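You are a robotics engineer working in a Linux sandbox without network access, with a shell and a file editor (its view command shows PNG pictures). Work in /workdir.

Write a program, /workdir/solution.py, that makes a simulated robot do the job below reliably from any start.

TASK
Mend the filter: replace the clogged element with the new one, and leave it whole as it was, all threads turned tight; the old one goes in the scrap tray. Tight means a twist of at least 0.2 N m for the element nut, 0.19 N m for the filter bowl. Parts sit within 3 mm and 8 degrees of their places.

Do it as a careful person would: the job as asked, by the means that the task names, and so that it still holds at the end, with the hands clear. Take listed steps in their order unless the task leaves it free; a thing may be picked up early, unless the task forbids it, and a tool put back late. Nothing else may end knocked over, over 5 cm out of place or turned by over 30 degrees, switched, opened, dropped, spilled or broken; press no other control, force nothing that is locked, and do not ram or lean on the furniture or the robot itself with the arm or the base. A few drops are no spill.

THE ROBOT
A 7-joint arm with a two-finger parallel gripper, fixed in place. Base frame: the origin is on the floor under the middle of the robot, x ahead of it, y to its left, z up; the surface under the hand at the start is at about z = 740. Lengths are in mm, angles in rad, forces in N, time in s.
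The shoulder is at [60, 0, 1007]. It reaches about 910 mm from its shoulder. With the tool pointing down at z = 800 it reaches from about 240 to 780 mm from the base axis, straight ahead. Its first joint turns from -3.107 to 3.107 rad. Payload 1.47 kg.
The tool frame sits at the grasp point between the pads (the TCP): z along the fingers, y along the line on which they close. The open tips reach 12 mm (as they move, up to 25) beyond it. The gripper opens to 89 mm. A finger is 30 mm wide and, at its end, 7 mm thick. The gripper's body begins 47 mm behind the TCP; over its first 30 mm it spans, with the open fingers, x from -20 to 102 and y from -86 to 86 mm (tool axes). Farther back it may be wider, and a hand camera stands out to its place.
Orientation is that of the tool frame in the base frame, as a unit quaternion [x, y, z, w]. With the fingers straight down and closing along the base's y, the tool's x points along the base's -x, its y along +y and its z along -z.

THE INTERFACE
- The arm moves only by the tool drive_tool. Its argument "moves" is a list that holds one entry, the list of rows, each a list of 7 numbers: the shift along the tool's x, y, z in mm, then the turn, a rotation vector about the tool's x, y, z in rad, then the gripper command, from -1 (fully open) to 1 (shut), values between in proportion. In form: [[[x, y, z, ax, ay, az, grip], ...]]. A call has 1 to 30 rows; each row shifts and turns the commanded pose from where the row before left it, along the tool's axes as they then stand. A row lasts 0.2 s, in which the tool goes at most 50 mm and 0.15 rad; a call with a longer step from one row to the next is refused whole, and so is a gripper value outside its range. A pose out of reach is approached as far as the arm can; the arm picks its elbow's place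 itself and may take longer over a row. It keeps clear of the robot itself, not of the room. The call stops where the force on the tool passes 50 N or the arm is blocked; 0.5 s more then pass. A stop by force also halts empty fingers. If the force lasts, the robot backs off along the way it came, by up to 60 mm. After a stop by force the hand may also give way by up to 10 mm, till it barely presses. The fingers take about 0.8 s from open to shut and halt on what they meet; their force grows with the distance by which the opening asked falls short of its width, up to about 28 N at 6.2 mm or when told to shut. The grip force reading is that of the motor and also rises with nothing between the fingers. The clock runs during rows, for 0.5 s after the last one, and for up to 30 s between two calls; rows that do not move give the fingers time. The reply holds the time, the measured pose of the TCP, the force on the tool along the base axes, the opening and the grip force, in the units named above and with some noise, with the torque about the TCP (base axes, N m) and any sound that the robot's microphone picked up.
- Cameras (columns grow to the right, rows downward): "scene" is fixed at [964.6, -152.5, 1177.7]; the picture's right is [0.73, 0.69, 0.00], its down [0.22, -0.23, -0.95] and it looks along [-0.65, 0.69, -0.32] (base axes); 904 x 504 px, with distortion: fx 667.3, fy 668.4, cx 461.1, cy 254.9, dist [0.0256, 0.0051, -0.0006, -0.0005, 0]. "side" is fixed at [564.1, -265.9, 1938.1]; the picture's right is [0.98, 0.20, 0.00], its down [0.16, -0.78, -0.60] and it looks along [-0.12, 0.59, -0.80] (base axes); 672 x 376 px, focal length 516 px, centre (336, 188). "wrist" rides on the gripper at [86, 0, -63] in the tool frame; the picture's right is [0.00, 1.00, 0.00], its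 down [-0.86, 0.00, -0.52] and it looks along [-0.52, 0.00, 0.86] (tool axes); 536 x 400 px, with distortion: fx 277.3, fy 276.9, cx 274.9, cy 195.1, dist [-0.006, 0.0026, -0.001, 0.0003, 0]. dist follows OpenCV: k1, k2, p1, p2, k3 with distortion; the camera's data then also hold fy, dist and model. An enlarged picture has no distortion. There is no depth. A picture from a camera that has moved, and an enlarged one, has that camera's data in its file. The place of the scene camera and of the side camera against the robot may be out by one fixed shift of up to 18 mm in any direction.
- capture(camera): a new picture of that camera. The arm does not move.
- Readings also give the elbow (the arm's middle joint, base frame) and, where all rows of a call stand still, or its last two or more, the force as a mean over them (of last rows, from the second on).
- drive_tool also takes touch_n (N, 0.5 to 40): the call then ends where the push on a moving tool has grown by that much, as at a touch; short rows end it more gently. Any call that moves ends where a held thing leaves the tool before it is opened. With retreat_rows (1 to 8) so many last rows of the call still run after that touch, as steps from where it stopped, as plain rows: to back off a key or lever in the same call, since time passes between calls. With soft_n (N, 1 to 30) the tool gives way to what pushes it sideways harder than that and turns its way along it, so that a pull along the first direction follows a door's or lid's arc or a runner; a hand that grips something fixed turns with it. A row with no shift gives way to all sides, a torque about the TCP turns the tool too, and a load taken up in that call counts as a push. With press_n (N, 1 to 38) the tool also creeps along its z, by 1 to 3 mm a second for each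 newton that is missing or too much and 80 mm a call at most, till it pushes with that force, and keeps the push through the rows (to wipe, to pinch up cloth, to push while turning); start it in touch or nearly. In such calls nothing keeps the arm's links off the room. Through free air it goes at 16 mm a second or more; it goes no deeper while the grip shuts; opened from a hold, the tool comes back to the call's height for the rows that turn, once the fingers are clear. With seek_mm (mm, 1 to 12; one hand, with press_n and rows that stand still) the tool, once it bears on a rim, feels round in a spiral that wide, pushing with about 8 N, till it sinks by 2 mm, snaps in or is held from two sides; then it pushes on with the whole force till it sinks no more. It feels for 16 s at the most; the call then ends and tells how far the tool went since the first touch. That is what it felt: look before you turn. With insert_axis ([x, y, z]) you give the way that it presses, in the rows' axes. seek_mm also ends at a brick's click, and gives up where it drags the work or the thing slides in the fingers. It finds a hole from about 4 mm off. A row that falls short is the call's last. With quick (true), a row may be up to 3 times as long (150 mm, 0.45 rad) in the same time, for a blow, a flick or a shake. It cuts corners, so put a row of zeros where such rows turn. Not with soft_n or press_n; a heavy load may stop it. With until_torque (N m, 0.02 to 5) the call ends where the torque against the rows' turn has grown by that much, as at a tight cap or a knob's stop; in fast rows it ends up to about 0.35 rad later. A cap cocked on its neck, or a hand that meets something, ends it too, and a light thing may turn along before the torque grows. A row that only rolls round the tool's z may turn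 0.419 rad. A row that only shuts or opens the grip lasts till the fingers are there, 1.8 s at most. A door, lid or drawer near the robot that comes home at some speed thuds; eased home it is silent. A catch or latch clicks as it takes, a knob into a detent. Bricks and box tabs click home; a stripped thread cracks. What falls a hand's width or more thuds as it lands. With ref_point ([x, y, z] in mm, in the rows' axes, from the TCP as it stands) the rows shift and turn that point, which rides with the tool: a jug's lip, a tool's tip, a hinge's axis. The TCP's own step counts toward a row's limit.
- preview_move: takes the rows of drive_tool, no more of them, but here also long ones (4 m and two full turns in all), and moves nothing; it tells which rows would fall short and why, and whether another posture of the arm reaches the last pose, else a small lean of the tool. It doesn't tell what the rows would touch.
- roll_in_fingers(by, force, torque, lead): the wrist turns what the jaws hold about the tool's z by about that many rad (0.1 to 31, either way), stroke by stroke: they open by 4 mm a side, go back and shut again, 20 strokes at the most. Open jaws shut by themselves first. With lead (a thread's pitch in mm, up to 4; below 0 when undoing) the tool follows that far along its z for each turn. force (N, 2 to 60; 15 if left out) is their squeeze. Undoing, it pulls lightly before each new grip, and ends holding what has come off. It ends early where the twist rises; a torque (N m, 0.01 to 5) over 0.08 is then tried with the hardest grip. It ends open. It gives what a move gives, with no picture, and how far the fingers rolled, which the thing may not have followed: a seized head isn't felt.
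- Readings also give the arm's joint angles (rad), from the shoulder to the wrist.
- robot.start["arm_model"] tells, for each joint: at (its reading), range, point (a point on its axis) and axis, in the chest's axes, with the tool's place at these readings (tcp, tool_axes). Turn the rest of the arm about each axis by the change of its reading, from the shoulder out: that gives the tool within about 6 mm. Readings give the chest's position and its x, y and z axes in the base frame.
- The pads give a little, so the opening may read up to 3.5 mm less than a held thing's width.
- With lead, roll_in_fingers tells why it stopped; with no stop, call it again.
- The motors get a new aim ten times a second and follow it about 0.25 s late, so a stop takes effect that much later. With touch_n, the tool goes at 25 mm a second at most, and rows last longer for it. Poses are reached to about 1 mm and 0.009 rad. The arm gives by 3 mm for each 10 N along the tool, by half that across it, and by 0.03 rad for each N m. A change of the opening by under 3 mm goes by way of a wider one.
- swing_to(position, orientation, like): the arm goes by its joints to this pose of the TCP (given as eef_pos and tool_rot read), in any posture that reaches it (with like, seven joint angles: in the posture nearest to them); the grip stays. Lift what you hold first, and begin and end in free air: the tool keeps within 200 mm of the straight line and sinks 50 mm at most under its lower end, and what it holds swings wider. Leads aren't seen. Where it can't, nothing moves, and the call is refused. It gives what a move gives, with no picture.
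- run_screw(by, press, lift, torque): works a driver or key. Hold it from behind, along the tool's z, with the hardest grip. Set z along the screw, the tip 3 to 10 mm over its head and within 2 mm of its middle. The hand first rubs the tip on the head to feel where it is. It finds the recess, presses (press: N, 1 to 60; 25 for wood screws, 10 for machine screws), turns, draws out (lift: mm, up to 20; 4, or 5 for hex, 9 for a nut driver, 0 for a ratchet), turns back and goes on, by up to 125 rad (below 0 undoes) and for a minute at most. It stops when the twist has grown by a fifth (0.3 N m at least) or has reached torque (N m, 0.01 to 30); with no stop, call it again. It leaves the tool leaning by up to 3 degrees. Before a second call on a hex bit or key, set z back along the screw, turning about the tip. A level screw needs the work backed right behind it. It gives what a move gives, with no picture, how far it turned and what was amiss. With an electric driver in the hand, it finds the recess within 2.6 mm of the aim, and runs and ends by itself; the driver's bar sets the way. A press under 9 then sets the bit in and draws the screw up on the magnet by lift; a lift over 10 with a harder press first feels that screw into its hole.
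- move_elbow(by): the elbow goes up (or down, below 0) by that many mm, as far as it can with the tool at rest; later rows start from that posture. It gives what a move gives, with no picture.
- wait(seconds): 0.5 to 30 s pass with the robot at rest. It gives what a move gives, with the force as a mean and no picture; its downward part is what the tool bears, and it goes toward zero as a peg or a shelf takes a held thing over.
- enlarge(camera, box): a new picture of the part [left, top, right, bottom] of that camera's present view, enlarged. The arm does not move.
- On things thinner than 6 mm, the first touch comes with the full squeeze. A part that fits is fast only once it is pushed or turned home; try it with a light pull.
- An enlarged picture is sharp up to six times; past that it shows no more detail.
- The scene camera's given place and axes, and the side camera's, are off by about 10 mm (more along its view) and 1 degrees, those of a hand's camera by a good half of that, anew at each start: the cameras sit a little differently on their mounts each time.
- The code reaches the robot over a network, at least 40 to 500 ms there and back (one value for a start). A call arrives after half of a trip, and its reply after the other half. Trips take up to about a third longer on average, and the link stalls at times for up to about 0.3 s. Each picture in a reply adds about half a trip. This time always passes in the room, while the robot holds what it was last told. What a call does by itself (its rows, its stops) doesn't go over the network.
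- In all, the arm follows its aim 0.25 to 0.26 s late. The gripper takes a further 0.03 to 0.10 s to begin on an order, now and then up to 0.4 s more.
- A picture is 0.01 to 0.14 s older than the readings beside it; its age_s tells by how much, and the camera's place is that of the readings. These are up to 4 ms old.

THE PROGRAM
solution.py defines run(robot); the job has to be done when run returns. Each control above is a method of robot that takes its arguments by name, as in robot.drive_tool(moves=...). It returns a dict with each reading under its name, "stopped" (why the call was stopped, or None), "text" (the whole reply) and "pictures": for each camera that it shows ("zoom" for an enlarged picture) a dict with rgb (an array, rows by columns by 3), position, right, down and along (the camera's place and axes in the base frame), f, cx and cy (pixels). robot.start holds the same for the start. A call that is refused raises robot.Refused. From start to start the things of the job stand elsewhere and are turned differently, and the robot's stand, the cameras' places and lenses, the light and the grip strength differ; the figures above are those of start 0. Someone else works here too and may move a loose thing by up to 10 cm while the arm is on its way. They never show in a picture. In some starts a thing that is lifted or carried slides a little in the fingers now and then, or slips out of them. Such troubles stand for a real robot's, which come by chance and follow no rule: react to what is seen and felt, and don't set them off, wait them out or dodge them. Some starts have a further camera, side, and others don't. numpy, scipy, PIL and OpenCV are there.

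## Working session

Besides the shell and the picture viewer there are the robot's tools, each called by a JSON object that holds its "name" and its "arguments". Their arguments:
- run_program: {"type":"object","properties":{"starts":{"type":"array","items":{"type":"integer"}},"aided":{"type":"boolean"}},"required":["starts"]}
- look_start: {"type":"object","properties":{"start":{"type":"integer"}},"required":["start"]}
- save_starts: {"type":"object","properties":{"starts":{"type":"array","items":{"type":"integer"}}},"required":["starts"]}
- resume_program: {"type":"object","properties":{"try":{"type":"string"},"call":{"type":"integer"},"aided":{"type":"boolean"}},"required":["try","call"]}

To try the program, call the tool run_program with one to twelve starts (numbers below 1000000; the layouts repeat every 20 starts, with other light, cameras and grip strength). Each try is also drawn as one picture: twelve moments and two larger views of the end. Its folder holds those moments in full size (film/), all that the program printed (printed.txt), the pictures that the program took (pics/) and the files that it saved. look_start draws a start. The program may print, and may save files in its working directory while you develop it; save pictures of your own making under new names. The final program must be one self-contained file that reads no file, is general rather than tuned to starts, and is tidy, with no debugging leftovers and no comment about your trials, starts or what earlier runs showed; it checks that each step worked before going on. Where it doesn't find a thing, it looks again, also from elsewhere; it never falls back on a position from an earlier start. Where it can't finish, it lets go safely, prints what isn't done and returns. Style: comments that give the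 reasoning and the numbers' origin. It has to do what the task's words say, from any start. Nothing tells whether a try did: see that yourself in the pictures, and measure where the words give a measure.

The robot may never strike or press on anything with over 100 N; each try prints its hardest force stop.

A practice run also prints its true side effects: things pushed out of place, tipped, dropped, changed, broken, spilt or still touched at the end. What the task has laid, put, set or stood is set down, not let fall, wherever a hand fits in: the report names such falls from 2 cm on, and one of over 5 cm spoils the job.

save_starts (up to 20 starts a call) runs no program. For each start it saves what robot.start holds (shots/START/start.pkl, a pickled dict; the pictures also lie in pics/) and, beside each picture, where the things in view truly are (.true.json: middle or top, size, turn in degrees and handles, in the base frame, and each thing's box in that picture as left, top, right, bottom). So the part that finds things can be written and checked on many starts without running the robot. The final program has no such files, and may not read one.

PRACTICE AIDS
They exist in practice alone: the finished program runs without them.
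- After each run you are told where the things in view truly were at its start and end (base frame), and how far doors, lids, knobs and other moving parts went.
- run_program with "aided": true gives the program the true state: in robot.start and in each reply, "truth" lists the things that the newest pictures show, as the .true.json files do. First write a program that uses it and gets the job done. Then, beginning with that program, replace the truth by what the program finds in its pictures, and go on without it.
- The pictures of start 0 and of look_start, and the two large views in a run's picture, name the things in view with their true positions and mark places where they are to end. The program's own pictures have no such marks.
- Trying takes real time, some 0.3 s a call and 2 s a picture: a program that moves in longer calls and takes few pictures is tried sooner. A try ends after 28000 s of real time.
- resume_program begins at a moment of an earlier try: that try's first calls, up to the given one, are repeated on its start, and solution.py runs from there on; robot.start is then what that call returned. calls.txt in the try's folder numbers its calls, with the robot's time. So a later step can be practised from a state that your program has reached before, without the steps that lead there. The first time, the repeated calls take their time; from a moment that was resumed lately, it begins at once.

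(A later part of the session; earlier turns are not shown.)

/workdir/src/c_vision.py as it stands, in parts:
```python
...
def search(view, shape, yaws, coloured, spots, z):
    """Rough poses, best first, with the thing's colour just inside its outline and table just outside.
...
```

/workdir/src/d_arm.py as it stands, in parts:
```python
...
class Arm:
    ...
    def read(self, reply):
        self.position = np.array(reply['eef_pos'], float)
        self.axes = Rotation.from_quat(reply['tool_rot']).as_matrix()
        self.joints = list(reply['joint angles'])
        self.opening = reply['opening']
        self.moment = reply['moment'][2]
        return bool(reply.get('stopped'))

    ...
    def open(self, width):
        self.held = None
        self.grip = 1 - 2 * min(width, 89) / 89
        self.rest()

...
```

{"name": "run_program", "arguments": {"starts": [0,17,6,14], "aided": true}}

```text
start 0: the program ran to its end; ended at 1197 s after 535 calls; force stops 0; side effects: none; picture: runs/016_start0/film.png
truly, at the start (base frame, mm): filter head middle [307.0, 389.0, 787.0], turned -11.0 degrees; new element middle [578.0, 382.0, 759.0], turned 43.0 degrees; element nut middle [307.0, 389.0, 829.0], turned -11.0 degrees; filter bowl middle [307.0, 389.0, 819.0], turned -11.0 degrees; clogged element middle [307.0, 389.0, 803.0], turned -11.0 degrees; scrap tray top [240.0, 648.0, 744.0], turned -45.0 degrees; scrap tray middle [240.0, 648.0, 755.0], turned -45.0 degrees
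truly, at the end (base frame, mm): filter head middle [632.0, 215.0, 787.0], turned 99.0 degrees; new element middle [578.0, 382.0, 759.0], turned 43.0 degrees; element nut middle [476.0, 326.0, 747.0], turned 127.0 degrees; filter bowl middle [374.0, 527.0, 785.0], turned -63.0 degrees; clogged element middle [485.0, 186.0, 759.0], turned 102.0 degrees; scrap tray top [240.0, 648.0, 744.0], turned -45.0 degrees

start 17: the program ran to its end; ended at 1080 s after 526 calls; force stops 0; side effects: none; picture: runs/016_start17/film.png
truly, at the start (base frame, mm): filter head middle [581.0, 37.0, 787.0], turned -80.0 degrees; new element middle [561.0, -143.0, 759.0], turned 105.0 degrees; element nut middle [581.0, 37.0, 829.0], turned -80.0 degrees; filter bowl middle [581.0, 37.0, 819.0], turned -80.0 degrees; clogged element middle [581.0, 37.0, 803.0], turned -80.0 degrees; scrap tray top [578.0, 289.0, 744.0], turned -90.0 degrees; scrap tray middle [578.0, 289.0, 755.0], turned -90.0 degrees
truly, at the end (base frame, mm): filter head middle [580.0, 36.0, 787.0], turned -80.0 degrees; new element middle [561.0, -143.0, 759.0], turned 105.0 degrees; element nut middle [425.0, 146.0, 747.0], turned -133.0 degrees; filter bowl middle [429.0, 22.0, 785.0], turned 157.0 degrees; clogged element middle [450.0, -106.0, 759.0], turned 76.0 degrees; scrap tray top [578.0, 289.0, 744.0], turned -90.0 degrees; filter leaflet middle [819.0, 93.0, 873.0], turned -75.0 degrees; scrap tray middle [578.0, 289.0, 755.0], turned -90.0 degrees

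start 6: the program ran to its end; ended at 687 s after 583 calls; force stops 0; side effects: gf nut is still touched; picture: runs/016_start6/film.png
truly, at the start (base frame, mm): filter head middle [567.0, -2.0, 787.0], turned -90.0 degrees; new element middle [375.0, 191.0, 759.0], turned 46.0 degrees; element nut middle [567.0, -2.0, 829.0], turned -90.0 degrees; filter bowl middle [567.0, -2.0, 819.0], turned -90.0 degrees; clogged element middle [567.0, -2.0, 803.0], turned -90.0 degrees; scrap tray top [528.0, 339.0, 744.0], turned -90.0 degrees
truly, at the end (base frame, mm): filter head middle [566.0, -2.0, 787.0], turned -90.0 degrees; new element middle [375.0, 191.0, 759.0], turned 46.0 degrees; element nut middle [566.0, -2.0, 829.0], turned -63.0 degrees; filter bowl middle [420.0, 0.0, 785.0], turned 123.0 degrees; clogged element middle [566.0, -2.0, 803.0], turned -90.0 degrees; scrap tray top [528.0, 339.0, 744.0], turned -90.0 degrees; filter leaflet middle [769.0, -17.0, 873.0], turned -96.0 degrees; scrap tray middle [528.0, 339.0, 755.0], turned -90.0 degrees

start 14: the program ran to its end; ended at 556 s after 581 calls; force stops 0; side effects: gf nut is still touched; picture: runs/016_start14/film.png
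truly, at the start (base frame, mm): filter head middle [414.0, 400.0, 787.0], turned -126.0 degrees; new element middle [564.0, 332.0, 759.0], turned 11.0 degrees; element nut middle [414.0, 400.0, 829.0], turned -126.0 degrees; filter bowl middle [414.0, 400.0, 819.0], turned -126.0 degrees; clogged element middle [414.0, 400.0, 803.0], turned -126.0 degrees; scrap tray top [275.0, 684.0, 744.0], turned -45.0 degrees; filter leaflet middle [665.0, 523.0, 873.0], turned -44.0 degrees
truly, at the end (base frame, mm): filter head middle [414.0, 399.0, 787.0], turned -126.0 degrees; new element middle [564.0, 332.0, 759.0], turned 11.0 degrees; element nut middle [414.0, 399.0, 830.0], turned -88.0 degrees; filter bowl middle [288.0, 485.0, 785.0], turned 69.0 degrees; clogged element middle [414.0, 399.0, 803.0], turned -126.0 degrees; scrap tray top [275.0, 684.0, 744.0], turned -45.0 degrees; filter leaflet middle [665.0, 523.0, 873.0], turned -44.0 degrees; scrap tray middle [275.0, 684.0, 755.0], turned -45.0 degrees
```

```bash
cd /workdir; grep -n -E 'ST |!!|MODE|take_off|set_down' runs/016_start0/log.txt | cut -c1-300 | head -70
```

```text
1:   0.0  MODE seek /workdir/runs/016_start0
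36:  59.7  take_off(filter bowl)
59: 162.7      !! drive_tool stopped in row 2: the torque grew by the amount asked; the commanded pose is now the measured one []
80: 230.9  take_off -> True 
83: 244.6  ST touch (0, 0) above 0.6 p [306.8 389.5 881.3] M -0.04 F [-1.78, -2.08, 1.17] op 33.9 [307.0, 389.0, 825.0] 129.0 0 head [307.0, 389.0] -11.0
84: 262.7  !! drive_tool None ['the tool went since the first touch: [-0.6, -0.5, -0.6]']
85: 262.7  ST seek above 0.1 p [306.2 389.  880.8] M -0.02 F [-0.2, 0.46, 6.44] op 33.9 [307.0, 389.0, 825.0] 129.0 0 head [307.0, 389.0] -11.0
86: 264.6  ST rest p [306.2 389.  880.8] M -0.01 F [7.86, 3.71, 7.01] op 33.9 [307.0, 389.0, 825.0] 129.0 0 head [307.0, 389.0] -11.0
88: 267.9  ST caught p [306.2 389.  880.8] M 0.02 F [0.33, 0.73, -0.7] op 33.9 [307.0, 389.0, 825.0] 129.0 0 head [307.0, 389.0] -11.0
101: 323.7  ST touch (2.5, 0) above 1.4 p [307.4 389.5 882.1] M 0.01 F [-4.77, -1.21, 1.88] op 33.8 [307.0, 389.0, 825.0] -94.0 0 head [307.0, 389.0] -11.0
102: 341.8  !! drive_tool None ['the tool went since the first touch: [-0.7, -0.3, -0.4]']
103: 341.8  ST seek above 0.9 p [306.7 389.1 881.6] M -0.04 F [-0.2, 0.28, 6.69] op 33.8 [307.0, 389.0, 825.0] -92.0 0 head [307.0, 389.0] -11.0
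104: 343.7  ST rest p [306.7 389.1 881.6] M -0.03 F [1.56, 1.84, 4.97] op 33.8 [307.0, 389.0, 825.0] -92.0 0 head [307.0, 389.0] -11.0
106: 347.0  ST caught p [305.  387.6 882.1] M 0.02 F [1.33, 1.99, -0.27] op 33.8 [306.0, 388.0, 825.0] -92.0 2 head [307.0, 389.0] -11.0
113: 371.5  ST touch (0, -3.5) above 2.2 p [307.9 386.  882.9] M -0.02 F [-0.69, 0.31, 0.05] op 33.5 [309.0, 388.0, 826.0] -90.0 3 head [307.0, 389.0] -11.0
114: 389.6  !! drive_tool None ['the tool went since the first touch: [-5.4, 6.0, -1.5]']
115: 389.6  ST seek above 0.7 p [302.5 392.5 881.4] M 0.03 F [-0.69, 0.24, 6.74] op 33.5 [306.0, 391.0, 826.0] -90.0 3 head [307.0, 389.0] -11.0
116: 391.5  ST rest p [302.7 392.5 881.4] M 0.0 F [-1.0, -6.4, 9.61] op 33.5 [306.0, 391.0, 826.0] -90.0 3 head [307.0, 389.0] -11.0
120: 409.3  ST touch (-3.5, 3.5) above 0.1 p [304.4 388.7 880.8] M -0.09 F [-1.32, -6.8, -1.26] op 33.1 [307.0, 389.0, 825.0] -86.0 0 head [307.0, 389.0] -11.0
121: 427.4  !! drive_tool None ['the tool went since the first touch: [-0.6, -0.1, -0.6]']
122: 427.4  ST seek above -0.4 p [304.1 388.8 880.3] M 0.03 F [0.59, -0.59, 6.7] op 33.1 [307.0, 389.0, 825.0] -88.0 0 head [307.0, 389.0] -11.0
123: 429.3  ST rest p [304.1 388.8 880.3] M 0.05 F [-0.79, -3.17, 9.39] op 33.1 [307.0, 389.0, 825.0] -88.0 0 head [307.0, 389.0] -11.0
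125: 432.7  ST caught p [304.2 388.7 880.3] M 0.04 F [1.42, 1.94, -1.78] op 33.1 [307.0, 389.0, 825.0] -88.0 0 head [307.0, 389.0] -11.0
137: 476.9  set_down([375. 530.   0.], 0, filter bowl)
142: 495.1  set_down -> True 
143: 495.1  take_off(element nut)
176: 666.7      !! drive_tool stopped in row 2: the torque grew by the amount asked; the commanded pose is now the measured one []
199: 738.9  take_off -> True 
202: 745.4  ST touch (0, 0) above 0.7 p [308.1 384.3 855.6] M 0.0 F [-2.33, 2.99, 0.02] op 26.1 [308.0, 384.0, 835.0] 156.0 0 head [308.0, 384.0] -14.0
203: 753.2  !! drive_tool stopped in row 3: it sank and bears again, or is held from two sides; the commanded pose is now the measured one ['the tool went since the first touch: [0.1, 0.1, -0.2]']
204: 753.2  ST seek above 0.5 p [308.2 384.4 855.4] M -0.01 F [-2.44, -0.05, 7.82] op 25.5 [309.0, 384.0, 835.0] 157.0 0 head [309.0, 384.0] -14.0
205: 755.1  ST rest p [308.2 384.4 855.4] M -0.02 F [0.13, 0.27, -0.03] op 25.5 [309.0, 384.0, 835.0] 157.0 0 head [309.0, 384.0] -14.0
207: 758.5  ST caught p [308.2 384.5 855.4] M -0.01 F [1.01, -1.26, 0.31] op 25.5 [308.0, 384.0, 835.0] 157.0 0 head [309.0, 384.0] -14.0
220: 804.5  ST touch (2.5, 0) above 6.3 p [312.6 383.5 861.2] M -0.01 F [-0.07, 0.27, 0.14] op 26.3 [312.0, 383.0, 842.0] -65.0 0 head [308.0, 384.0] -14.0
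221: 813.6  !! drive_tool stopped in row 3: it sank and bears again, or is held from two sides; the commanded pose is now the measured one ['the tool went since the first touch: [-4.3, 0.2, -7.3]']
222: 813.6  ST seek above -1.3 p [308.7 384.2 853.6] M 0.01 F [0.69, -0.33, 7.09] op 26.1 [308.0, 384.0, 835.0] -60.0 0 head [308.0, 384.0] -14.0
223: 815.5  ST rest p [308.7 384.2 853.7] M 0.01 F [0.26, 0.26, 0.14] op 26.1 [308.0, 384.0, 835.0] -60.0 0 head [308.0, 384.0] -14.0
225: 818.8  ST caught p [308.7 384.1 853.7] M -0.01 F [-0.11, -0.31, -0.22] op 26.1 [308.0, 384.0, 836.0] -60.0 0 head [308.0, 384.0] -14.0
233: 845.2  ST touch (0, -3.5) above 4.9 p [309.2 379.8 859.8] M 0.0 F [0.15, 0.05, -0.11] op 27.0 [308.0, 380.0, 842.0] -145.0 1 head [308.0, 384.0] -14.0
234: 850.6  !! drive_tool stopped in row 3: it sank and bears again, or is held from two sides; the commanded pose is now the measured one ['the tool went since the first touch: [-1.2, 2.9, -6.1]']
235: 850.6  ST seek above -1.3 p [308.8 384.1 853.6] M -0.04 F [-0.4, -0.31, 6.91] op 27.0 [308.0, 384.0, 835.0] -144.0 0 head [308.0, 384.0] -14.0
236: 852.5  ST rest p [308.8 384.1 853.6] M -0.02 F [-0.25, 0.3, 0.11] op 27.0 [308.0, 384.0, 835.0] -144.0 0 head [308.0, 384.0] -14.0
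238: 855.8  ST caught p [308.8 384.  853.6] M 0.0 F [0.17, 0.27, -0.27] op 27.0 [308.0, 384.0, 835.0] -144.0 0 head [308.0, 384.0] -14.0
240: 864.8    !! drive_tool stopped in row 3: the torque grew by the amount asked; the commanded pose is now the measured one []
243: 868.8  ST caught p [308.9 382.8 852.3] M -0.04 F [0.35, 0.12, 0.09] op 26.3 [308.0, 384.0, 835.0] -147.0 0 head [308.0, 384.0] -14.0
245: 875.6    !! drive_tool stopped in row 3: the torque grew by the amount asked; the commanded pose is now the measured one []
248: 879.6  ST caught p [308.3 384.2 852.4] M 0.0 F [-1.21, 3.36, -0.03] op 26.3 [308.0, 384.0, 835.0] -148.0 0 head [308.0, 384.0] -14.0
250: 886.2    !! drive_tool stopped in row 3: the torque grew by the amount asked; the commanded pose is now the measured one []
255: 894.8  ST caught p [308.2 383.9 853.5] M -0.01 F [-2.28, 0.33, 0.8] op 26.1 [308.0, 384.0, 835.0] -147.0 0 head [308.0, 384.0] -14.0
257: 901.5    !! drive_tool stopped in row 3: the torque grew by the amount asked; the commanded pose is now the measured one []
261: 916.4  ST touch (-3.5, 3.5) above 4.8 p [305.8 387.7 859.7] M 0.0 F [-0.16, -0.15, 0.31] op 26.5 [305.0, 388.0, 842.0] 93.0 1 head [308.0, 384.0] -14.0
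262: 922.8  !! drive_tool stopped in row 3: it sank and bears again, or is held from two sides; the commanded pose is now the measured one ['the tool went since the first touch: [2.0, -4.6, -6.0]']
263: 922.8  ST seek above -1.4 p [308.4 383.9 853.5] M 0.0 F [-0.29, -0.39, 6.88] op 26.1 [308.0, 384.0, 835.0] 90.0 0 head [308.0, 384.0] -14.0
264: 924.7  ST rest p [308.4 383.8 853.5] M 0.01 F [-0.03, -0.21, -0.12] op 26.1 [308.0, 384.0, 835.0] 90.0 0 head [308.0, 384.0] -14.0
266: 928.0  ST caught p [308.4 383.9 853.5] M 0.03 F [-0.37, -0.38, -0.02] op 26.1 [308.0, 384.0, 835.0] 89.0 0 head [308.0, 384.0] -14.0
268: 937.0    !! drive_tool stopped in row 2: the torque grew by the amount asked; the commanded pose is now the measured one []
271: 941.0  ST caught p [308.5 382.9 853.3] M -0.02 F [0.3, 0.1, 0.2] op 26.8 [308.0, 384.0, 835.0] 83.0 0 head [308.0, 384.0] -14.0
273: 947.8    !! drive_tool stopped in row 3: the torque grew by the amount asked; the commanded pose is now the measured one []
276: 951.8  ST caught p [308.1 384.3 852.8] M -0.03 F [-1.04, 1.45, 0.22] op 26.9 [308.0, 384.0, 835.0] 85.0 0 head [308.0, 384.0] -14.0
278: 958.3    !! drive_tool stopped in row 3: the torque grew by the amount asked; the commanded pose is now the measured one []
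281: 962.3  ST caught p [308.6 383.7 852.8] M 0.0 F [-1.0, 1.76, 0.27] op 26.9 [308.0, 384.0, 835.0] 82.0 0 head [308.0, 384.0] -14.0
283: 969.2    !! drive_tool stopped in row 3: the torque grew by the amount asked; the commanded pose is now the measured one []
286: 970.5  set_down([345. 220.   0.], 0, element nut)
289: 983.5  set_down -> False 
291: 983.5  set_down([490. 185.   0.], 0, element nut)
294: 994.6  set_down -> False 
296: 994.6  set_down([635. 220.   0.], 0, element nut)
299:1003.7  set_down -> False 
301:1003.7  set_down([480. 330.   0.], 0, element nut)
306:1023.9  set_down -> True 
```

```bash
cd /workdir; grep -E 'ST |PV' runs/016_start6/log.txt | cut -c1-200 | sed -E 's/ p \[[^]]*\]//; s/head.*//' 
```

```text
 226.6  PV 380 -0.55 0 every row is in reach
 226.6  PV 380 -0.55 0.6 every row is in reach
 226.6  PV 380 1.05 0 every row is in reach
 226.6  PV 380 1.05 0.6 every row is in reach
 226.6  PV 420 -0.55 0 every row is in reach
 226.6  PV 420 -0.55 0.6 every row is in reach
 226.6  PV 420 1.05 0 every row is in reach
 226.6  PV 420 1.05 0.6 every row is in reach
 226.6  PV 460 -0.55 0 every row is in reach
 226.6  PV 460 -0.55 0.6 every row is in reach
 226.6  PV 460 1.05 0 every row is in reach
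 226.6  PV 460 1.05 0.6 every row is in reach
 226.6  PV 500 -0.55 0 every row is in reach
 226.6  PV 500 -0.55 0.6 every row is in reach
 226.6  PV 500 1.05 0 every row is in reach
 226.6  PV 500 1.05 0.6 every row is in reach
 226.6  PV 540 -0.55 0 every row is in reach
 226.6  PV 540 -0.55 0.6 every row is in reach
 226.6  PV 540 1.05 0 every row is in reach
 226.6  PV 540 1.05 0.6 every row is in reach
 226.6  PV 580 -0.55 0 every row is in reach
 226.6  PV 580 -0.55 0.6 every row is in reach
 226.6  PV 580 1.05 0 every row is in reach
 226.6  PV 580 1.05 0.6 every row is in reach
 226.6  PV 620 -0.55 0 would fall short: row 2, 3 (row 2: the arm is stretched; short by 1.0 mm and 0.209 rad; no clear posture reaches the last pose from here; it does with the tool turned by [0.314,
 226.6  PV 620 -0.55 0.6 would fall short: row 2, 3 (row 2: the arm is stretched; short by 1.0 mm and 0.14 rad; no clear posture reaches the last pose from here; it does with the tool turned by [-0.01
 226.6  PV 620 1.05 0 every row is in reach
 226.6  PV 620 1.05 0.6 every row is in reach
 226.6  PV 660 -0.55 0 would fall short: row 2, 3 (row 2: the arm is stretched; short by 0.0 mm and 0.367 rad; no clear posture reaches the last pose from here; it does with the tool turned by [0.0, -
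 226.6  PV 660 -0.55 0.6 would fall short: row 2, 3 (row 2: the arm is stretched; short by 2.0 mm and 0.314 rad; no clear posture reaches the last pose from here; it does with the tool turned by [0.29
 226.6  PV 660 1.05 0 every row is in reach
 226.6  PV 660 1.05 0.6 every row is in reach
 257.6  ST initial M 0.0 F [-0.2, -0.7, -0.3] op 47.5 [567.0, -2.0, 829.0] -89.0 0 
 269.1  ST step 0 twist -0.036 M -0.01 F [-2.73, 2.1, 0.51] op 27.0 [567.0, -2.0, 829.0] -86.0 0 
 274.5  ST step 1 twist 0.012 M 0.08 F [-2.4, 1.84, 0.26] op 27.0 [567.0, -2.0, 829.0] -83.0 0 
 279.9  ST step 2 twist -0.008 M 0.0 F [-2.3, 2.43, 0.22] op 27.0 [567.0, -2.0, 829.0] -80.0 0 
 285.3  ST step 3 twist -0.008 M 0.01 F [-2.68, 1.95, 0.07] op 27.0 [567.0, -2.0, 829.0] -77.0 0 
 290.7  ST step 4 twist -0.006 M 0.01 F [-2.17, 2.11, -0.04] op 27.0 [567.0, -2.0, 829.0] -74.0 0 
 296.1  ST step 5 twist 0.010 M 0.05 F [-2.07, 2.38, 0.19] op 27.0 [567.0, -2.0, 829.0] -70.0 0 
 301.5  ST step 6 twist -0.026 M 0.01 F [-3.09, 3.33, -0.04] op 27.0 [567.0, -2.0, 829.0] -67.0 0 
 306.9  ST step 7 twist -0.030 M -0.01 F [0.09, 0.25, 0.26] op 27.0 [567.0, -2.0, 829.0] -64.0 0 
 312.3  ST step 8 twist -0.018 M 0.0 F [-2.22, 2.08, 0.38] op 27.0 [567.0, -2.0, 829.0] -60.0 0 
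 317.7  ST step 9 twist 0.022 M 0.03 F [0.02, 0.21, 0.08] op 27.0 [567.0, -2.0, 830.0] -57.0 0 
 323.1  ST step 10 twist 0.010 M 0.02 F [0.37, 0.11, 0.06] op 27.0 [567.0, -2.0, 830.0] -54.0 0 
 329.3  ST step 11 twist 0.010 M 0.02 F [0.49, -0.17, -0.48] op 27.0 [567.0, -2.0, 830.0] -51.0 0 
 334.7  ST step 12 twist 0.020 M 0.03 F [-1.67, 2.4, -2.53] op 27.0 [567.0, -2.0, 830.0] -47.0 0 
 340.1  ST step 13 twist 0.012 M 0.03 F [-0.05, 0.28, -0.19] op 27.0 [567.0, -2.0, 830.0] -44.0 0 
 349.7  ST loosened M 0.02 F [-2.5, 1.4, 2.8] op 26.7 [567.0, -2.0, 830.0] 70.0 0 
 362.2  ST snug M -0.08 F [1.34, -0.09, 0.29] op 25.8 [567.0, -2.0, 829.0] -95.0 0 
 373.1  ST step 0 twist 0.044 M -0.02 F [0.27, -0.57, 2.7] op 26.7 [567.0, -2.0, 829.0] -97.0 0 
 378.5  ST step 1 twist 0.034 M -0.07 F [-1.13, 1.61, 0.81] op 26.7 [567.0, -2.0, 829.0] -97.0 0 
 383.9  ST step 2 twist 0.002 M -0.08 F [1.85, 2.85, 0.17] op 26.6 [567.0, -2.0, 829.0] -97.0 0 
 389.3  ST step 3 twist -0.056 M -0.05 F [1.1, 0.37, -0.13] op 26.2 [567.0, -2.0, 829.0] -97.0 0 
 394.8  ST step 4 twist 0.030 M -0.03 F [0.63, 0.38, 0.3] op 26.2 [567.0, -2.0, 829.0] -97.0 0 
 400.2  ST step 5 twist 0.050 M 0.06 F [-0.3, 0.16, 0.49] op 25.8 [567.0, -2.0, 829.0] -100.0 0 
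 405.6  ST step 6 twist 0.110 M 0.07 F [-0.25, -0.04, 0.82] op 25.8 [567.0, -2.0, 829.0] -103.0 0 
 411.0  ST step 7 twist 0.116 M 0.01 F [2.84, 1.51, 0.42] op 25.8 [567.0, -2.0, 829.0] -106.0 0 
 416.4  ST step 8 twist 0.142 M -0.02 F [3.34, 2.34, 0.36] op 25.8 [567.0, -2.0, 829.0] -109.0 0 
 421.8  ST step 9 twist 0.168 M 0.09 F [2.88, 3.82, -0.11] op 26.1 [567.0, -2.0, 829.0] -111.0 0 
 428.0  ST step 10 twist 0.182 M 0.07 F [0.8, -0.01, -2.4] op 26.1 [567.0, -2.0, 829.0] -114.0 0 
 433.4  ST step 11 twist 0.228 M 0.2 F [-1.22, 2.77, -5.37] op 26.1 [567.0, -2.0, 829.0] -117.0 0 
 438.8  ST step 12 twist 0.206 M 0.11 F [0.54, -0.65, -5.71] op 26.1 [567.0, -2.0, 829.0] -119.0 0 
 444.2  ST step 13 twist 0.198 M 0.19 F [-0.01, 0.99, -2.47] op 26.5 [567.0, -2.0, 829.0] -120.0 0 
 449.6  ST step 14 twist 0.188 M 0.14 F [0.03, -2.19, -2.28] op 26.9 [567.0, -2.0, 829.0] -120.0 0 
 455.0  ST step 15 twist 0.158 M 0.12 F [0.75, 2.41, -2.7] op 26.9 [567.0, -2.0, 829.0] -120.0 0 
 460.4  ST step 16 twist 0.080 M 0.0 F [-0.26, 2.7, -0.79] op 26.9 [567.0, -2.0, 829.0] -120.0 0 
 465.8  ST step 17 twist 0.060 M 0.01 F [1.85, -2.6, 0.76] op 26.9 [567.0, -2.0, 829.0] -120.0 0 
 472.0  ST step 18 twist 0.012 M -0.02 F [2.57, 2.15, 2.11] op 26.9 [567.0, -2.0, 829.0] -120.0 0 
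 477.4  ST step 19 twist -0.006 M -0.1 F [3.74, 1.75, 0.51] op 26.4 [567.0, -2.0, 829.0] -120.0 0 
 482.9  ST step 20 twist -0.030 M -0.08 F [2.33, 1.05, 2.13] op 26.4 [567.0, -2.0, 829.0] -120.0 0 
 488.3  ST step 21 twist 0.036 M 0.0 F [0.27, -2.78, 1.21] op 25.9 [567.0, -2.0, 829.0] -120.0 0 
 493.7  ST step 22 twist 0.118 M 0.11 F [3.37, -1.41, 0.27] op 25.7 [567.0, -2.0, 829.0] -121.0 0 
 499.1  ST step 23 twist 0.278 M 0.2 F [0.44, 0.38, 0.24] op 26.1 [567.0, -2.0, 829.0] -121.0 0 
 504.5  ST step 24 twist 0.200 M 0.16 F [-0.13, -0.01, -0.32] op 26.4 [567.0, -2.0, 829.0] -122.0 0 
 509.9  ST step 25 twist 0.162 M 0.16 F [3.02, 1.03, -0.04] op 27.0 [567.0, -2.0, 829.0] -122.0 0 
 515.3  ST step 26 twist 0.080 M 0.02 F [0.35, -0.27, 0.3] op 27.0 [567.0, -2.0, 829.0] -122.0 0 
 520.7  ST step 27 twist 0.102 M 0.16 F [0.4, 0.16, 0.26] op 27.0 [567.0, -2.0, 829.0] -122.0 0 
 526.1  ST step 28 twist 0.038 M -0.09 F [0.16, 0.11, 0.1] op 27.0 [567.0, -2.0, 829.0] -122.0 0 
 531.6  ST step 29 twist 0.034 M 0.11 F [2.59, 1.69, 0.21] op 27.0 [567.0, -2.0, 829.0] -122.0 0 
 540.7  ST fast stroke M 0.3 F [-2.7, 0.5, -0.6] op 26.8 [567.0, -2.0, 829.0] -125.0 0 
 551.9  ST fast stroke M 0.13 F [-2.2, -1.2, 1.2] op 26.8 [566.0, -2.0, 829.0] -126.0 0 
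 562.4  ST quick stroke M -0.01 F [-0.96, 2.12, -0.01] op 26.3 [566.0, -2.0, 829.0] -127.0 0 
 571.9  ST step 0 twist 0.028 M 0.04 F [-2.72, 1.63, 0.51] op 26.2 [566.0, -2.0, 829.0] -127.0 0 
 577.3  ST step 1 twist 0.070 M 0.08 F [-2.3, 2.78, 0.14] op 26.2 [566.0, -2.0, 829.0] -127.0 0 
 582.8  ST step 2 twist -0.078 M 0.06 F [-0.5, 3.54, 0.17] op 25.4 [566.0, -2.0, 829.0] -127.0 0 
 588.2  ST step 3 twist -0.192 M -0.09 F [-2.33, 2.66, 0.99] op 26.2 [566.0, -2.0, 829.0] -126.0 0 
 593.6  ST step 4 twist -0.222 M -0.17 F [-0.74, 3.34, 0.62] op 26.2 [566.0, -2.0, 829.0] -124.0 0 
 599.0  ST step 5 twist -0.172 M -0.12 F [-0.73, 4.14, 0.18] op 26.2 [566.0, -2.0, 829.0] -120.0 0 
 604.5  ST step 6 twist -0.108 M -0.06 F [-2.84, 2.86, 0.88] op 26.2 [566.0, -2.0, 829.0] -117.0 0 
 609.9  ST step 7 twist -0.124 M -0.12 F [-0.64, 0.14, 0.95] op 26.2 [566.0, -2.0, 829.0] -113.0 0 
 615.4  ST step 8 twist -0.106 M 0.0 F [-2.64, 2.38, 0.95] op 26.2 [566.0, -2.0, 829.0] -110.0 0 
 620.8  ST step 9 twist -0.112 M -0.04 F [-0.21, 0.04, 0.62] op 26.2 [566.0, -2.0, 829.0] -106.0 0 
 626.2  ST step 10 twist -0.066 M -0.01 F [-0.39, -0.05, 0.55] op 26.2 [566.0, -2.0, 829.0] -102.0 0 
 631.6  ST step 11 twist -0.056 M -0.06 F [0.1, -0.32, 0.43] op 26.2 [566.0, -2.0, 829.0] -99.0 0 
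 637.1  ST step 12 twist -0.034 M -0.03 F [0.37, 0.31, 0.36] op 26.2 [566.0, -2.0, 829.0] -95.0 0 
 642.5  ST step 13 twist -0.026 M 0.03 F [0.47, 0.75, 0.42] op 26.2 [566.0, -2.0, 829.0] -92.0 0 
 648.7  ST step 14 twist -0.054 M -0.04 F [1.37, -0.16, -0.15] op 26.2 [566.0, -2.0, 829.0] -88.0 0 
 654.1  ST step 15 twist -0.032 M -0.05 F [1.21, 0.11, -2.88] op 26.2 [566.0, -2.0, 829.0] -85.0 0 
 659.5  ST step 16 twist -0.030 M -0.03 F [3.37, -0.97, -3.61] op 26.2 [566.0, -2.0, 829.0] -81.0 0 
 664.9  ST step 17 twist -0.004 M 0.02 F [2.84, -1.45, -3.95] op 25.8 [566.0, -2.0, 829.0] -77.0 0 
 670.3  ST step 18 twist 0.014 M 0.03 F [0.81, -0.35, -3.42] op 25.8 [566.0, -2.0, 829.0] -74.0 0 
 675.7  ST step 19 twist 0.004 M 0.03 F [1.03, -0.09, -3.02] op 25.8 [566.0, -2.0, 829.0] -70.0 0 
 681.2  ST step 20 twist -0.028 M 0.0 F [0.67, -2.86, -3.27] op 25.8 [566.0, -2.0, 829.0] -67.0 0 
 686.6  ST step 21 twist 0.004 M 0.0 F [1.09, 0.55, -3.0] op 25.8 [566.0, -2.0, 829.0] -63.0 0 
```

```bash
cd /workdir; grep -n -E 'ST |!!|take_off' runs/016_start0/log.txt | tail -n +66 | cut -c1-230| sed -E 's/the commanded pose is now the measured one//; s/ M [-0-9.]+//'; echo ======; grep -n -E 'ST |!!|take_off' runs/016_start17/log.txt | grep -v 'ST rest' | cut -c1-230 | sed -E 's/the commanded pose is now the measured one//; s/ M [-0-9.]+//; s/drive_tool//; s/the tool went since the first touch//; s/ op [0-9.]+//'
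```

```text
332:1105.9  ST touch (2.5, 0) above 38.1 p [636.1 215.5 858. ] F [-1.61, -1.07, 0.57] op 29.9 [635.0, 216.0, 840.0] 99.0 1 head [632.0, 215.0] 99.0
333:1111.6  !! drive_tool stopped in row 3: it sank and bears again, or is held from two sides;  ['the tool went since the first touch: [-2.9, -0.9, -36.4]']
334:1111.6  ST seek above 1.1 p [633.  214.9 821. ] F [-2.19, -0.81, 2.92] op 29.9 [633.0, 215.0, 803.0] 99.0 1 head [632.0, 215.0] 99.0
335:1113.5  ST rest p [633.1 214.9 821. ] F [0.14, -0.23, 0.19] op 29.9 [633.0, 215.0, 803.0] 99.0 1 head [632.0, 215.0] 99.0
339:1125.6  ST touch (0, -3.5) above 36.8 p [633.5 212.7 856.7] F [-0.06, 2.08, 0.57] op 29.9 [633.0, 213.0, 839.0] 98.0 1 head [632.0, 215.0] 99.0
340:1147.1  !! drive_tool None ['the tool went since the first touch: [0.0, 2.0, -0.8]']
341:1147.1  ST seek above 0.6 p [633.  216.  820.5] F [-0.84, 0.74, 6.55] op 29.9 [632.0, 216.0, 803.0] 98.0 1 head [632.0, 215.0] 99.0
342:1149.0  ST rest p [633.  216.1 820.5] F [-2.72, -13.44, 8.57] op 29.9 [632.0, 216.0, 803.0] 98.0 0 head [632.0, 215.0] 99.0
344:1152.3  ST caught p [633.  215.6 820.6] F [0.17, -0.3, -0.13] op 29.9 [632.0, 216.0, 803.0] 98.0 1 head [632.0, 215.0] 99.0
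348:1162.7  ST touch (-3.5, 3.5) above 50.3 p [629.7 218.4 870.2] F [1.13, -0.86, 0.82] op 29.9 [629.0, 219.0, 853.0] 100.0 1 head [632.0, 215.0] 99.0
349:1166.8  !! drive_tool stopped in row 3: it sank and bears again, or is held from two sides;  ['the tool went since the first touch: [1.0, 0.4, -9.7]']
350:1166.8  ST seek above 37.5 p [632.1 217.6 857.4] F [0.92, -1.97, 3.63] op 29.9 [631.0, 218.0, 840.0] 100.0 1 head [632.0, 215.0] 99.0
351:1173.3  !! drive_tool stopped in row 3: it sank and bears again, or is held from two sides;  ['the tool went since the first touch: [0.4, -2.3, -37.0]']
352:1173.3  ST seek above 0.5 p [633.2 215.3 820.4] F [-0.96, -0.81, 3.96] op 29.9 [633.0, 216.0, 803.0] 100.0 0 head [632.0, 215.0] 99.0
353:1175.2  ST rest p [633.3 215.4 820.4] F [-0.23, -0.14, 0.04] op 29.9 [633.0, 216.0, 803.0] 100.0 0 head [632.0, 215.0] 99.0
======
36:  50.9  take_off(filter bowl)
79: 200.7  take_off -> True 
82: 213.1  ST touch (0, 0) above 0.2 p [580.9  36.9 881.1] F [-0.11, 0.19, -0.13] [581.0, 37.0, 825.0] 118.0 0 head [581.0, 37.0] -80.0
83: 230.6  !!  None [': [-0.1, 0.1, -0.8]']
84: 230.6  ST seek above -0.6 p [581.   37.1 880.3] F [-0.61, -1.16, 6.91] [581.0, 37.0, 825.0] 116.0 0 head [581.0, 37.0] -80.0
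87: 234.4  ST caught p [580.8  37.2 880.2] F [1.08, -2.16, -1.0] [581.0, 37.0, 825.0] 115.0 0 head [581.0, 37.0] -80.0
100: 284.0  ST touch (2.5, 0) above 4.9 p [584.1  36.8 885.8] F [0.21, 0.02, 0.11] [584.0, 37.0, 830.0] -108.0 2 head [581.0, 37.0] -80.0
101: 293.5  !!  stopped in row 3: it sank and bears again, or is held from two sides;  [': [-2.7, -0.4, -4.7]']
102: 293.5  ST seek above -0.2 p [582.5  35.7 880.7] F [-0.32, -0.44, 6.73] [581.0, 37.0, 825.0] -109.0 0 head [581.0, 37.0] -80.0
105: 297.4  ST caught p [583.6  36.1 881. ] F [-1.36, -0.61, 0.18] [582.0, 37.0, 825.0] -109.0 0 head [581.0, 37.0] -80.0
112: 319.0  ST touch (0, -3.5) above 3.8 p [581.5  31.3 884.7] F [-0.02, -0.08, 0.08] [580.0, 33.0, 829.0] -110.0 1 head [581.0, 37.0] -80.0
113: 336.9  !!  None [': [0.1, 0.3, -0.9]']
114: 336.9  ST seek above -1.0 p [582.9  35.5 879.9] F [-0.16, 0.16, 6.81] [581.0, 37.0, 825.0] -114.0 0 head [581.0, 37.0] -80.0
117: 341.0  ST caught p [583.   35.5 879.9] F [-5.93, -2.3, 0.48] [581.0, 37.0, 825.0] -114.0 0 head [581.0, 37.0] -80.0
119: 349.0    !!  stopped in row 3: the torque grew by the amount asked;  []
124: 356.3  ST caught p [584.3  40.6 880.4] F [0.48, 0.51, 0.13] [581.0, 37.0, 825.0] -114.0 0 head [581.0, 37.0] -80.0
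137: 408.6  ST touch (-3.5, 3.5) above 3.7 p [578.   39.2 884.6] F [-0.17, -0.45, 0.41] [577.0, 39.0, 829.0] 23.0 1 head [581.0, 37.0] -80.0
138: 417.0  !!  stopped in row 3: it sank and bears again, or is held from two sides;  [': [2.5, -2.8, -3.9]']
139: 417.0  ST seek above 0.1 p [580.9  36.7 881. ] F [0.43, -1.27, 6.72] [581.0, 37.0, 825.0] 21.0 0 head [581.0, 37.0] -80.0
142: 420.8  ST caught p [580.9  36.7 881. ] F [0.18, 0.04, -0.02] [581.0, 37.0, 825.0] 21.0 0 head [581.0, 37.0] -80.0
160: 472.7  take_off(element nut)
219: 712.6  take_off -> True 
222: 718.1  ST touch (0, 0) above 1.3 p [581.2  36.5 856.4] F [-2.63, 0.99, -1.33] [581.0, 36.0, 835.0] -73.0 0 head [581.0, 36.0] -80.0
223: 735.5  !!  None [': [-0.5, 0.6, -0.9]']
224: 735.5  ST seek above 0.1 p [580.7  37.  855.2] F [-0.14, -0.07, 7.61] [581.0, 36.0, 835.0] -76.0 0 head [581.0, 36.0] -80.0
227: 739.4  ST caught p [580.8  36.9 855.3] F [3.9, 0.19, -1.81] [581.0, 36.0, 835.0] -76.0 0 head [581.0, 36.0] -80.0
244: 802.0  ST touch (2.5, 0) above 6.8 p [583.9  35.6 861.9] F [0.07, -0.15, 0.25] [584.0, 36.0, 841.0] -22.0 1 head [581.0, 36.0] -80.0
245: 806.1  !!  stopped in row 3: it sank and bears again, or is held from two sides;  [': [-3.8, 0.6, -5.9]']
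246: 806.1  ST seek above 0.7 p [580.8  36.4 855.8] F [-1.02, 0.25, 6.49] [581.0, 37.0, 835.0] -22.0 0 head [581.0, 36.0] -80.0
249: 809.9  ST caught p [581.   36.4 856. ] F [-4.0, 1.15, 1.3] [581.0, 36.0, 835.0] -22.0 0 head [581.0, 36.0] -80.0
262: 851.6  ST touch (0, -3.5) above 6.8 p [581.5  32.1 861.9] F [-0.15, 0.27, -0.13] [582.0, 32.0, 842.0] 115.0 0 head [581.0, 36.0] -80.0
263: 869.1  !!  None [': [-10.6, -1.5, -4.7]']
264: 869.1  ST seek above 2.1 p [571.8  30.4 857.2] F [-0.21, -0.52, 7.68] [572.0, 30.0, 837.0] 112.0 5 head [581.0, 36.0] -80.0
269: 877.4  ST touch (-3.5, 3.5) above 6.5 p [578.9  38.5 861.6] F [-0.14, -0.08, 0.31] [579.0, 38.0, 842.0] 113.0 5 head [581.0, 36.0] -80.0
270: 884.3  !!  stopped in row 3: it sank and bears again, or is held from two sides;  [': [1.3, -1.9, -7.4]']
271: 884.3  ST seek above -1.0 p [580.   36.7 854.1] F [-0.93, -0.33, 7.01] [581.0, 36.0, 835.0] 106.0 0 head [581.0, 36.0] -80.0
274: 888.2  ST caught p [580.   36.7 854.1] F [-1.81, 0.05, 0.09] [580.0, 36.0, 835.0] 106.0 0 head [580.0, 36.0] -80.0
292: 940.2  take_off(clogged element)
304: 970.8  take_off -> True 
307: 983.0  ST touch (0, 0) above -0.3 p [580.2  36.  819.8] F [-0.13, 0.08, 0.33] [580.0, 36.0, 803.0] -80.0 0 head [580.0, 36.0] -80.0
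308:1000.5  !!  None [': [-0.3, -0.9, -0.5]']
309:1000.5  ST seek above -0.8 p [580.9  35.4 819.3] F [-0.77, 0.27, 7.76] [581.0, 36.0, 803.0] -82.0 0 head [580.0, 36.0] -80.0
312:1005.7  ST caught p [579.9  35.6 850.1] F [3.82, 3.51, -1.04] [580.0, 36.0, 834.0] -83.0 0 head [580.0, 36.0] -80.0
316:1015.0  ST touch (2.5, 0) above 34.6 p [582.7  35.7 854.7] F [-1.63, 0.46, 0.17] [582.0, 36.0, 838.0] -82.0 0 head [580.0, 36.0] -80.0
317:1019.5  !!  stopped in row 3: it sank and bears again, or is held from two sides;  [': [-1.5, -0.6, -34.3]']
318:1019.5  ST seek above -0.7 p [580.5  35.4 819.4] F [-1.57, 0.28, 2.29] [581.0, 36.0, 803.0] -82.0 1 head [580.0, 36.0] -80.0
323:1030.0  ST touch (0, -3.5) above 46.0 p [579.9  32.8 866.1] F [0.62, 2.31, 0.75] [579.0, 33.0, 850.0] -82.0 1 head [580.0, 36.0] -80.0
324:1036.5  !!  stopped in row 3: it sank and bears again, or is held from two sides;  [': [1.5, 3.0, -36.6]']
325:1036.5  ST seek above -0.7 p [581.3  35.8 819.4] F [-0.09, 1.61, 3.02] [581.0, 36.0, 803.0] -82.0 1 head [580.0, 36.0] -80.0
330:1046.9  ST touch (-3.5, 3.5) above 47.9 p [577.3  38.7 868. ] F [1.56, -1.07, 0.46] [577.0, 39.0, 852.0] -82.0 0 head [580.0, 36.0] -80.0
331:1054.4  !!  stopped in row 3: it sank and bears again, or is held from two sides;  [': [2.9, -1.5, -36.6]']
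332:1054.4  ST seek above -0.6 p [581.2  36.6 819.5] F [1.32, -1.7, 3.27] [581.0, 37.0, 803.0] -82.0 1 head [580.0, 36.0] -80.0
```

```bash
cd /workdir; grep -E 'ST ' runs/016_start14/log.txt | sed -E 's/ p \[[^]]*\]//; s/head.*//; s/ F \[[^]]*\]//; s/ M [-0-9.]+//; s/\[[^]]*\]//; s/ST //' | awk '{$1=""; printf "%s |", $0} END {print ""}'
```

```text
 initial op 47.8 -126.0 0 | step 0 twist -0.038 op 25.7 -123.0 0 | step 1 twist -0.032 op 25.7 -119.0 0 | step 2 twist -0.018 op 25.7 -116.0 0 | step 3 twist -0.020 op 25.7 -112.0 0 | step 4 twist -0.014 op 25.7 -109.0 0 | step 5 twist -0.018 op 25.7 -105.0 0 | step 6 twist -0.006 op 25.7 -102.0 0 | step 7 twist -0.002 op 25.7 -98.0 0 | step 8 twist -0.026 op 25.7 -95.0 0 | step 9 twist -0.008 op 25.7 -92.0 0 | step 10 twist -0.020 op 25.7 -88.0 0 | step 11 twist -0.010 op 25.7 -84.0 0 | step 12 twist 0.002 op 25.7 -81.0 0 | step 13 twist -0.024 op 25.7 -78.0 0 | loosened op 26.8 37.0 0 | snug op 26.2 -126.0 0 | step 0 twist 0.088 op 26.9 -129.0 0 | step 1 twist 0.068 op 26.9 -133.0 0 | step 2 twist 0.106 op 26.9 -136.0 0 | step 3 twist 0.138 op 26.9 -139.0 0 | step 4 twist 0.114 op 26.9 -141.0 0 | step 5 twist 0.048 op 26.9 -142.0 0 | step 6 twist 0.098 op 26.9 -142.0 0 | step 7 twist 0.086 op 26.9 -142.0 0 | step 8 twist 0.018 op 26.1 -142.0 0 | step 9 twist -0.024 op 26.1 -142.0 0 | step 10 twist 0.052 op 26.0 -142.0 0 | step 11 twist 0.132 op 25.7 -143.0 0 | step 12 twist 0.170 op 25.7 -146.0 0 | step 13 twist 0.176 op 25.7 -148.0 0 | step 14 twist 0.226 op 25.8 -151.0 0 | step 15 twist 0.244 op 25.8 -154.0 0 | step 16 twist 0.318 op 25.8 -157.0 0 | step 17 twist 0.290 op 25.8 -159.0 0 | step 18 twist 0.232 op 26.2 -159.0 0 | step 19 twist 0.198 op 26.9 -160.0 0 | step 20 twist 0.146 op 26.9 -160.0 0 | step 21 twist 0.122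 op 26.9 -160.0 0 | step 22 twist 0.112 op 26.9 -160.0 0 | step 23 twist 0.066 op 26.9 -160.0 0 | step 24 twist -0.012 op 26.4 -160.0 0 | step 25 twist -0.092 op 26.0 -160.0 0 | step 26 twist 0.052 op 25.8 -160.0 0 | step 27 twist 0.178 op 25.8 -160.0 0 | step 28 twist 0.254 op 25.9 -161.0 0 | step 29 twist 0.180 op 26.3 -161.0 0 | fast stroke op 25.5 -162.0 0 | fast stroke op 26.2 -163.0 0 | quick stroke op 26.7 -164.0 0 | step 0 twist -0.212 op 26.1 -161.0 0 | step 1 twist -0.180 op 26.1 -158.0 0 | step 2 twist -0.148 op 26.1 -154.0 0 | step 3 twist -0.108 op 26.1 -151.0 0 | step 4 twist -0.148 op 26.1 -147.0 0 | step 5 twist -0.120 op 26.1 -144.0 0 | step 6 twist -0.088 op 26.1 -140.0 0 | step 7 twist -0.040 op 26.1 -136.0 0 | step 8 twist -0.064 op 26.1 -133.0 0 | step 9 twist -0.002 op 26.1 -129.0 0 | step 10 twist -0.008 op 26.1 -126.0 0 | step 11 twist -0.032 op 26.1 -122.0 0 | step 12 twist -0.032 op 26.1 -119.0 0 | step 13 twist -0.022 op 26.1 -115.0 0 | step 14 twist -0.020 op 26.1 -112.0 0 | step 15 twist 0.018 op 26.1 -108.0 0 | step 16 twist -0.004 op 26.1 -105.0 0 | step 17 twist -0.016 op 26.1 -102.0 0 | step 18 twist 0.014 op 26.1 -98.0 0 | step 19 twist -0.008 op 26.1 -95.0 0 | step 20 twist 0.024 op 26.1 -91.0 0 | step 21 twist -0.002 op 26.1 -88.0 0 |
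```

```bash
cd /workdir; python - <<'E'
import glob,re,collections
D=collections.defaultdict(list)
for f in sorted(glob.glob('runs/01[56]*/log.txt')):
    L=open(f).read().split('\n')
    for i,l in enumerate(L):
        if 'agreement' in l:
            a=float(l.split('agreement')[1].split()[0]); n=L[i+1]
            if 'offset_in_hand' in n and 'slide' in L[i-1]: D['pre '+n.split('(')[1].split(',')[0]].append(a)
            if 'find ->' in n:
                for j in range(i,0,-1):
                    m=re.search(r'find\((.*)\)',L[j])
                    if m: D['find '+m.group(1)].append(a); break
            elif 'matches' in n: D['rej '+n.split('view, ')[1].split(')')[0]].append(a)
for k,v in sorted(D.items()): print(k,sorted(v))
E
grep -E 'twist\(6' runs/015_start{0,6,14}/log.txt | awk '{printf "%s:%s ", $2,$NF} END {print ""}' | fold -w 250
```

```text
find element nut [0.57, 0.65, 0.67, 0.67, 0.68, 0.7, 0.73]
find filter [0.37, 0.38, 0.38, 0.4, 0.41, 0.44, 0.44, 0.44, 0.44, 0.44, 0.47, 0.47, 0.47, 0.5, 0.5, 0.5, 0.54, 0.55, 0.57, 0.59, 0.59, 0.61, 0.61, 0.62, 0.63, 0.63, 0.63, 0.64, 0.68, 0.68, 0.68, 0.68, 0.7, 0.7, 0.7, 0.7, 0.7, 0.71, 0.71, 0.71, 0.71, 0.74, 0.74, 0.75, 0.76, 0.76, 0.76, 0.77, 0.77, 0.79, 0.8, 0.8, 0.8, 0.81, 0.81, 0.83, 0.84, 0.85, 0.85, 0.86, 0.88, 0.88, 0.9]
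find filter bowl [0.87, 0.94, 0.95, 0.95]
find new element [0.64, 0.64, 0.64, 0.64, 0.65, 0.65, 0.65, 0.66, 0.66, 0.66, 0.66, 0.66, 0.66, 0.66, 0.66, 0.66, 0.67, 0.67, 0.67, 0.68, 0.69]
pre element nut [0.4, 0.45, 0.47, 0.47, 0.48, 0.49, 0.5]
pre filter bowl [0.1, 0.64, 0.65, 0.68]
pre new element [0.57, 0.58, 0.59, 0.59, 0.59, 0.6, 0.6, 0.6, 0.6, 0.6, 0.6]
rej filter [0.0, 0.13, 0.14, 0.18, 0.21]
rej filter bowl [0.0, 0.02, 0.07, 0.08]
rej new element [0.08, 0.09, 0.11, 0.11, 0.16, 0.17, 0.2, 0.21]
twist(6):0.06 twist(6):0.06 twist(6):0.10 twist(6):0.11 twist(6):0.13 twist(6):0.13 twist(6):0.12 twist(6):0.20 twist(6):0.20 twist(6):0.25 twist(6):0.21 twist(6):0.20 twist(6):0.18 twist(6):0.13 twist(6):0.11 twist(6):0.08 twist(6):0.15 twist(6):0.2
1 twist(6):0.20 twist(6):0.16 twist(6):0.21 twist(6):0.11 twist(6):0.06 twist(6):0.19 twist(6):0.23 twist(6):0.24 twist(6):0.30 twist(6):0.30 twist(6):0.28 twist(6):0.48 841.9:0.11 847.9:0.13 853.9:0.16 859.8:0.16 866.6:0.15 872.7:0.24 879.1:0.23 885
.9:0.18 891.9:0.14 897.8:0.13 903.8:0.14 909.8:0.06 915.8:0.02 925.3:0.07 931.3:0.28 937.3:0.24 943.3:0.19 949.3:0.20 956.4:0.12 968.2:0.23 974.2:0.25 981.3:0.17 987.3:0.10 twist(6):0.21 twist(6):0.32 twist(6):0.30 twist(6):0.30 twist(6):0.38 713.3:0
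.06 719.1:0.10 723.9:0.15 728.6:0.19 733.4:0.16 738.2:0.21 743.0:0.23 747.7:0.17 752.5:0.16 758.9:0.14 769.4:0.18 774.1:0.24 778.9:0.23 783.7:0.20 790.4:0.13 799.0:0.17 803.8:0.28 808.6:0.24 822.0:0.21 826.8:0.21 831.6:0.22 836.3:0.17 841.1:0.12 845.
9:0.08 855.5:0.22 998.6:0.18 twist(6):0.21 twist(6):0.26 twist(6):0.29 twist(6):0.31 twist(6):0.33 twist(6):0.53 
```

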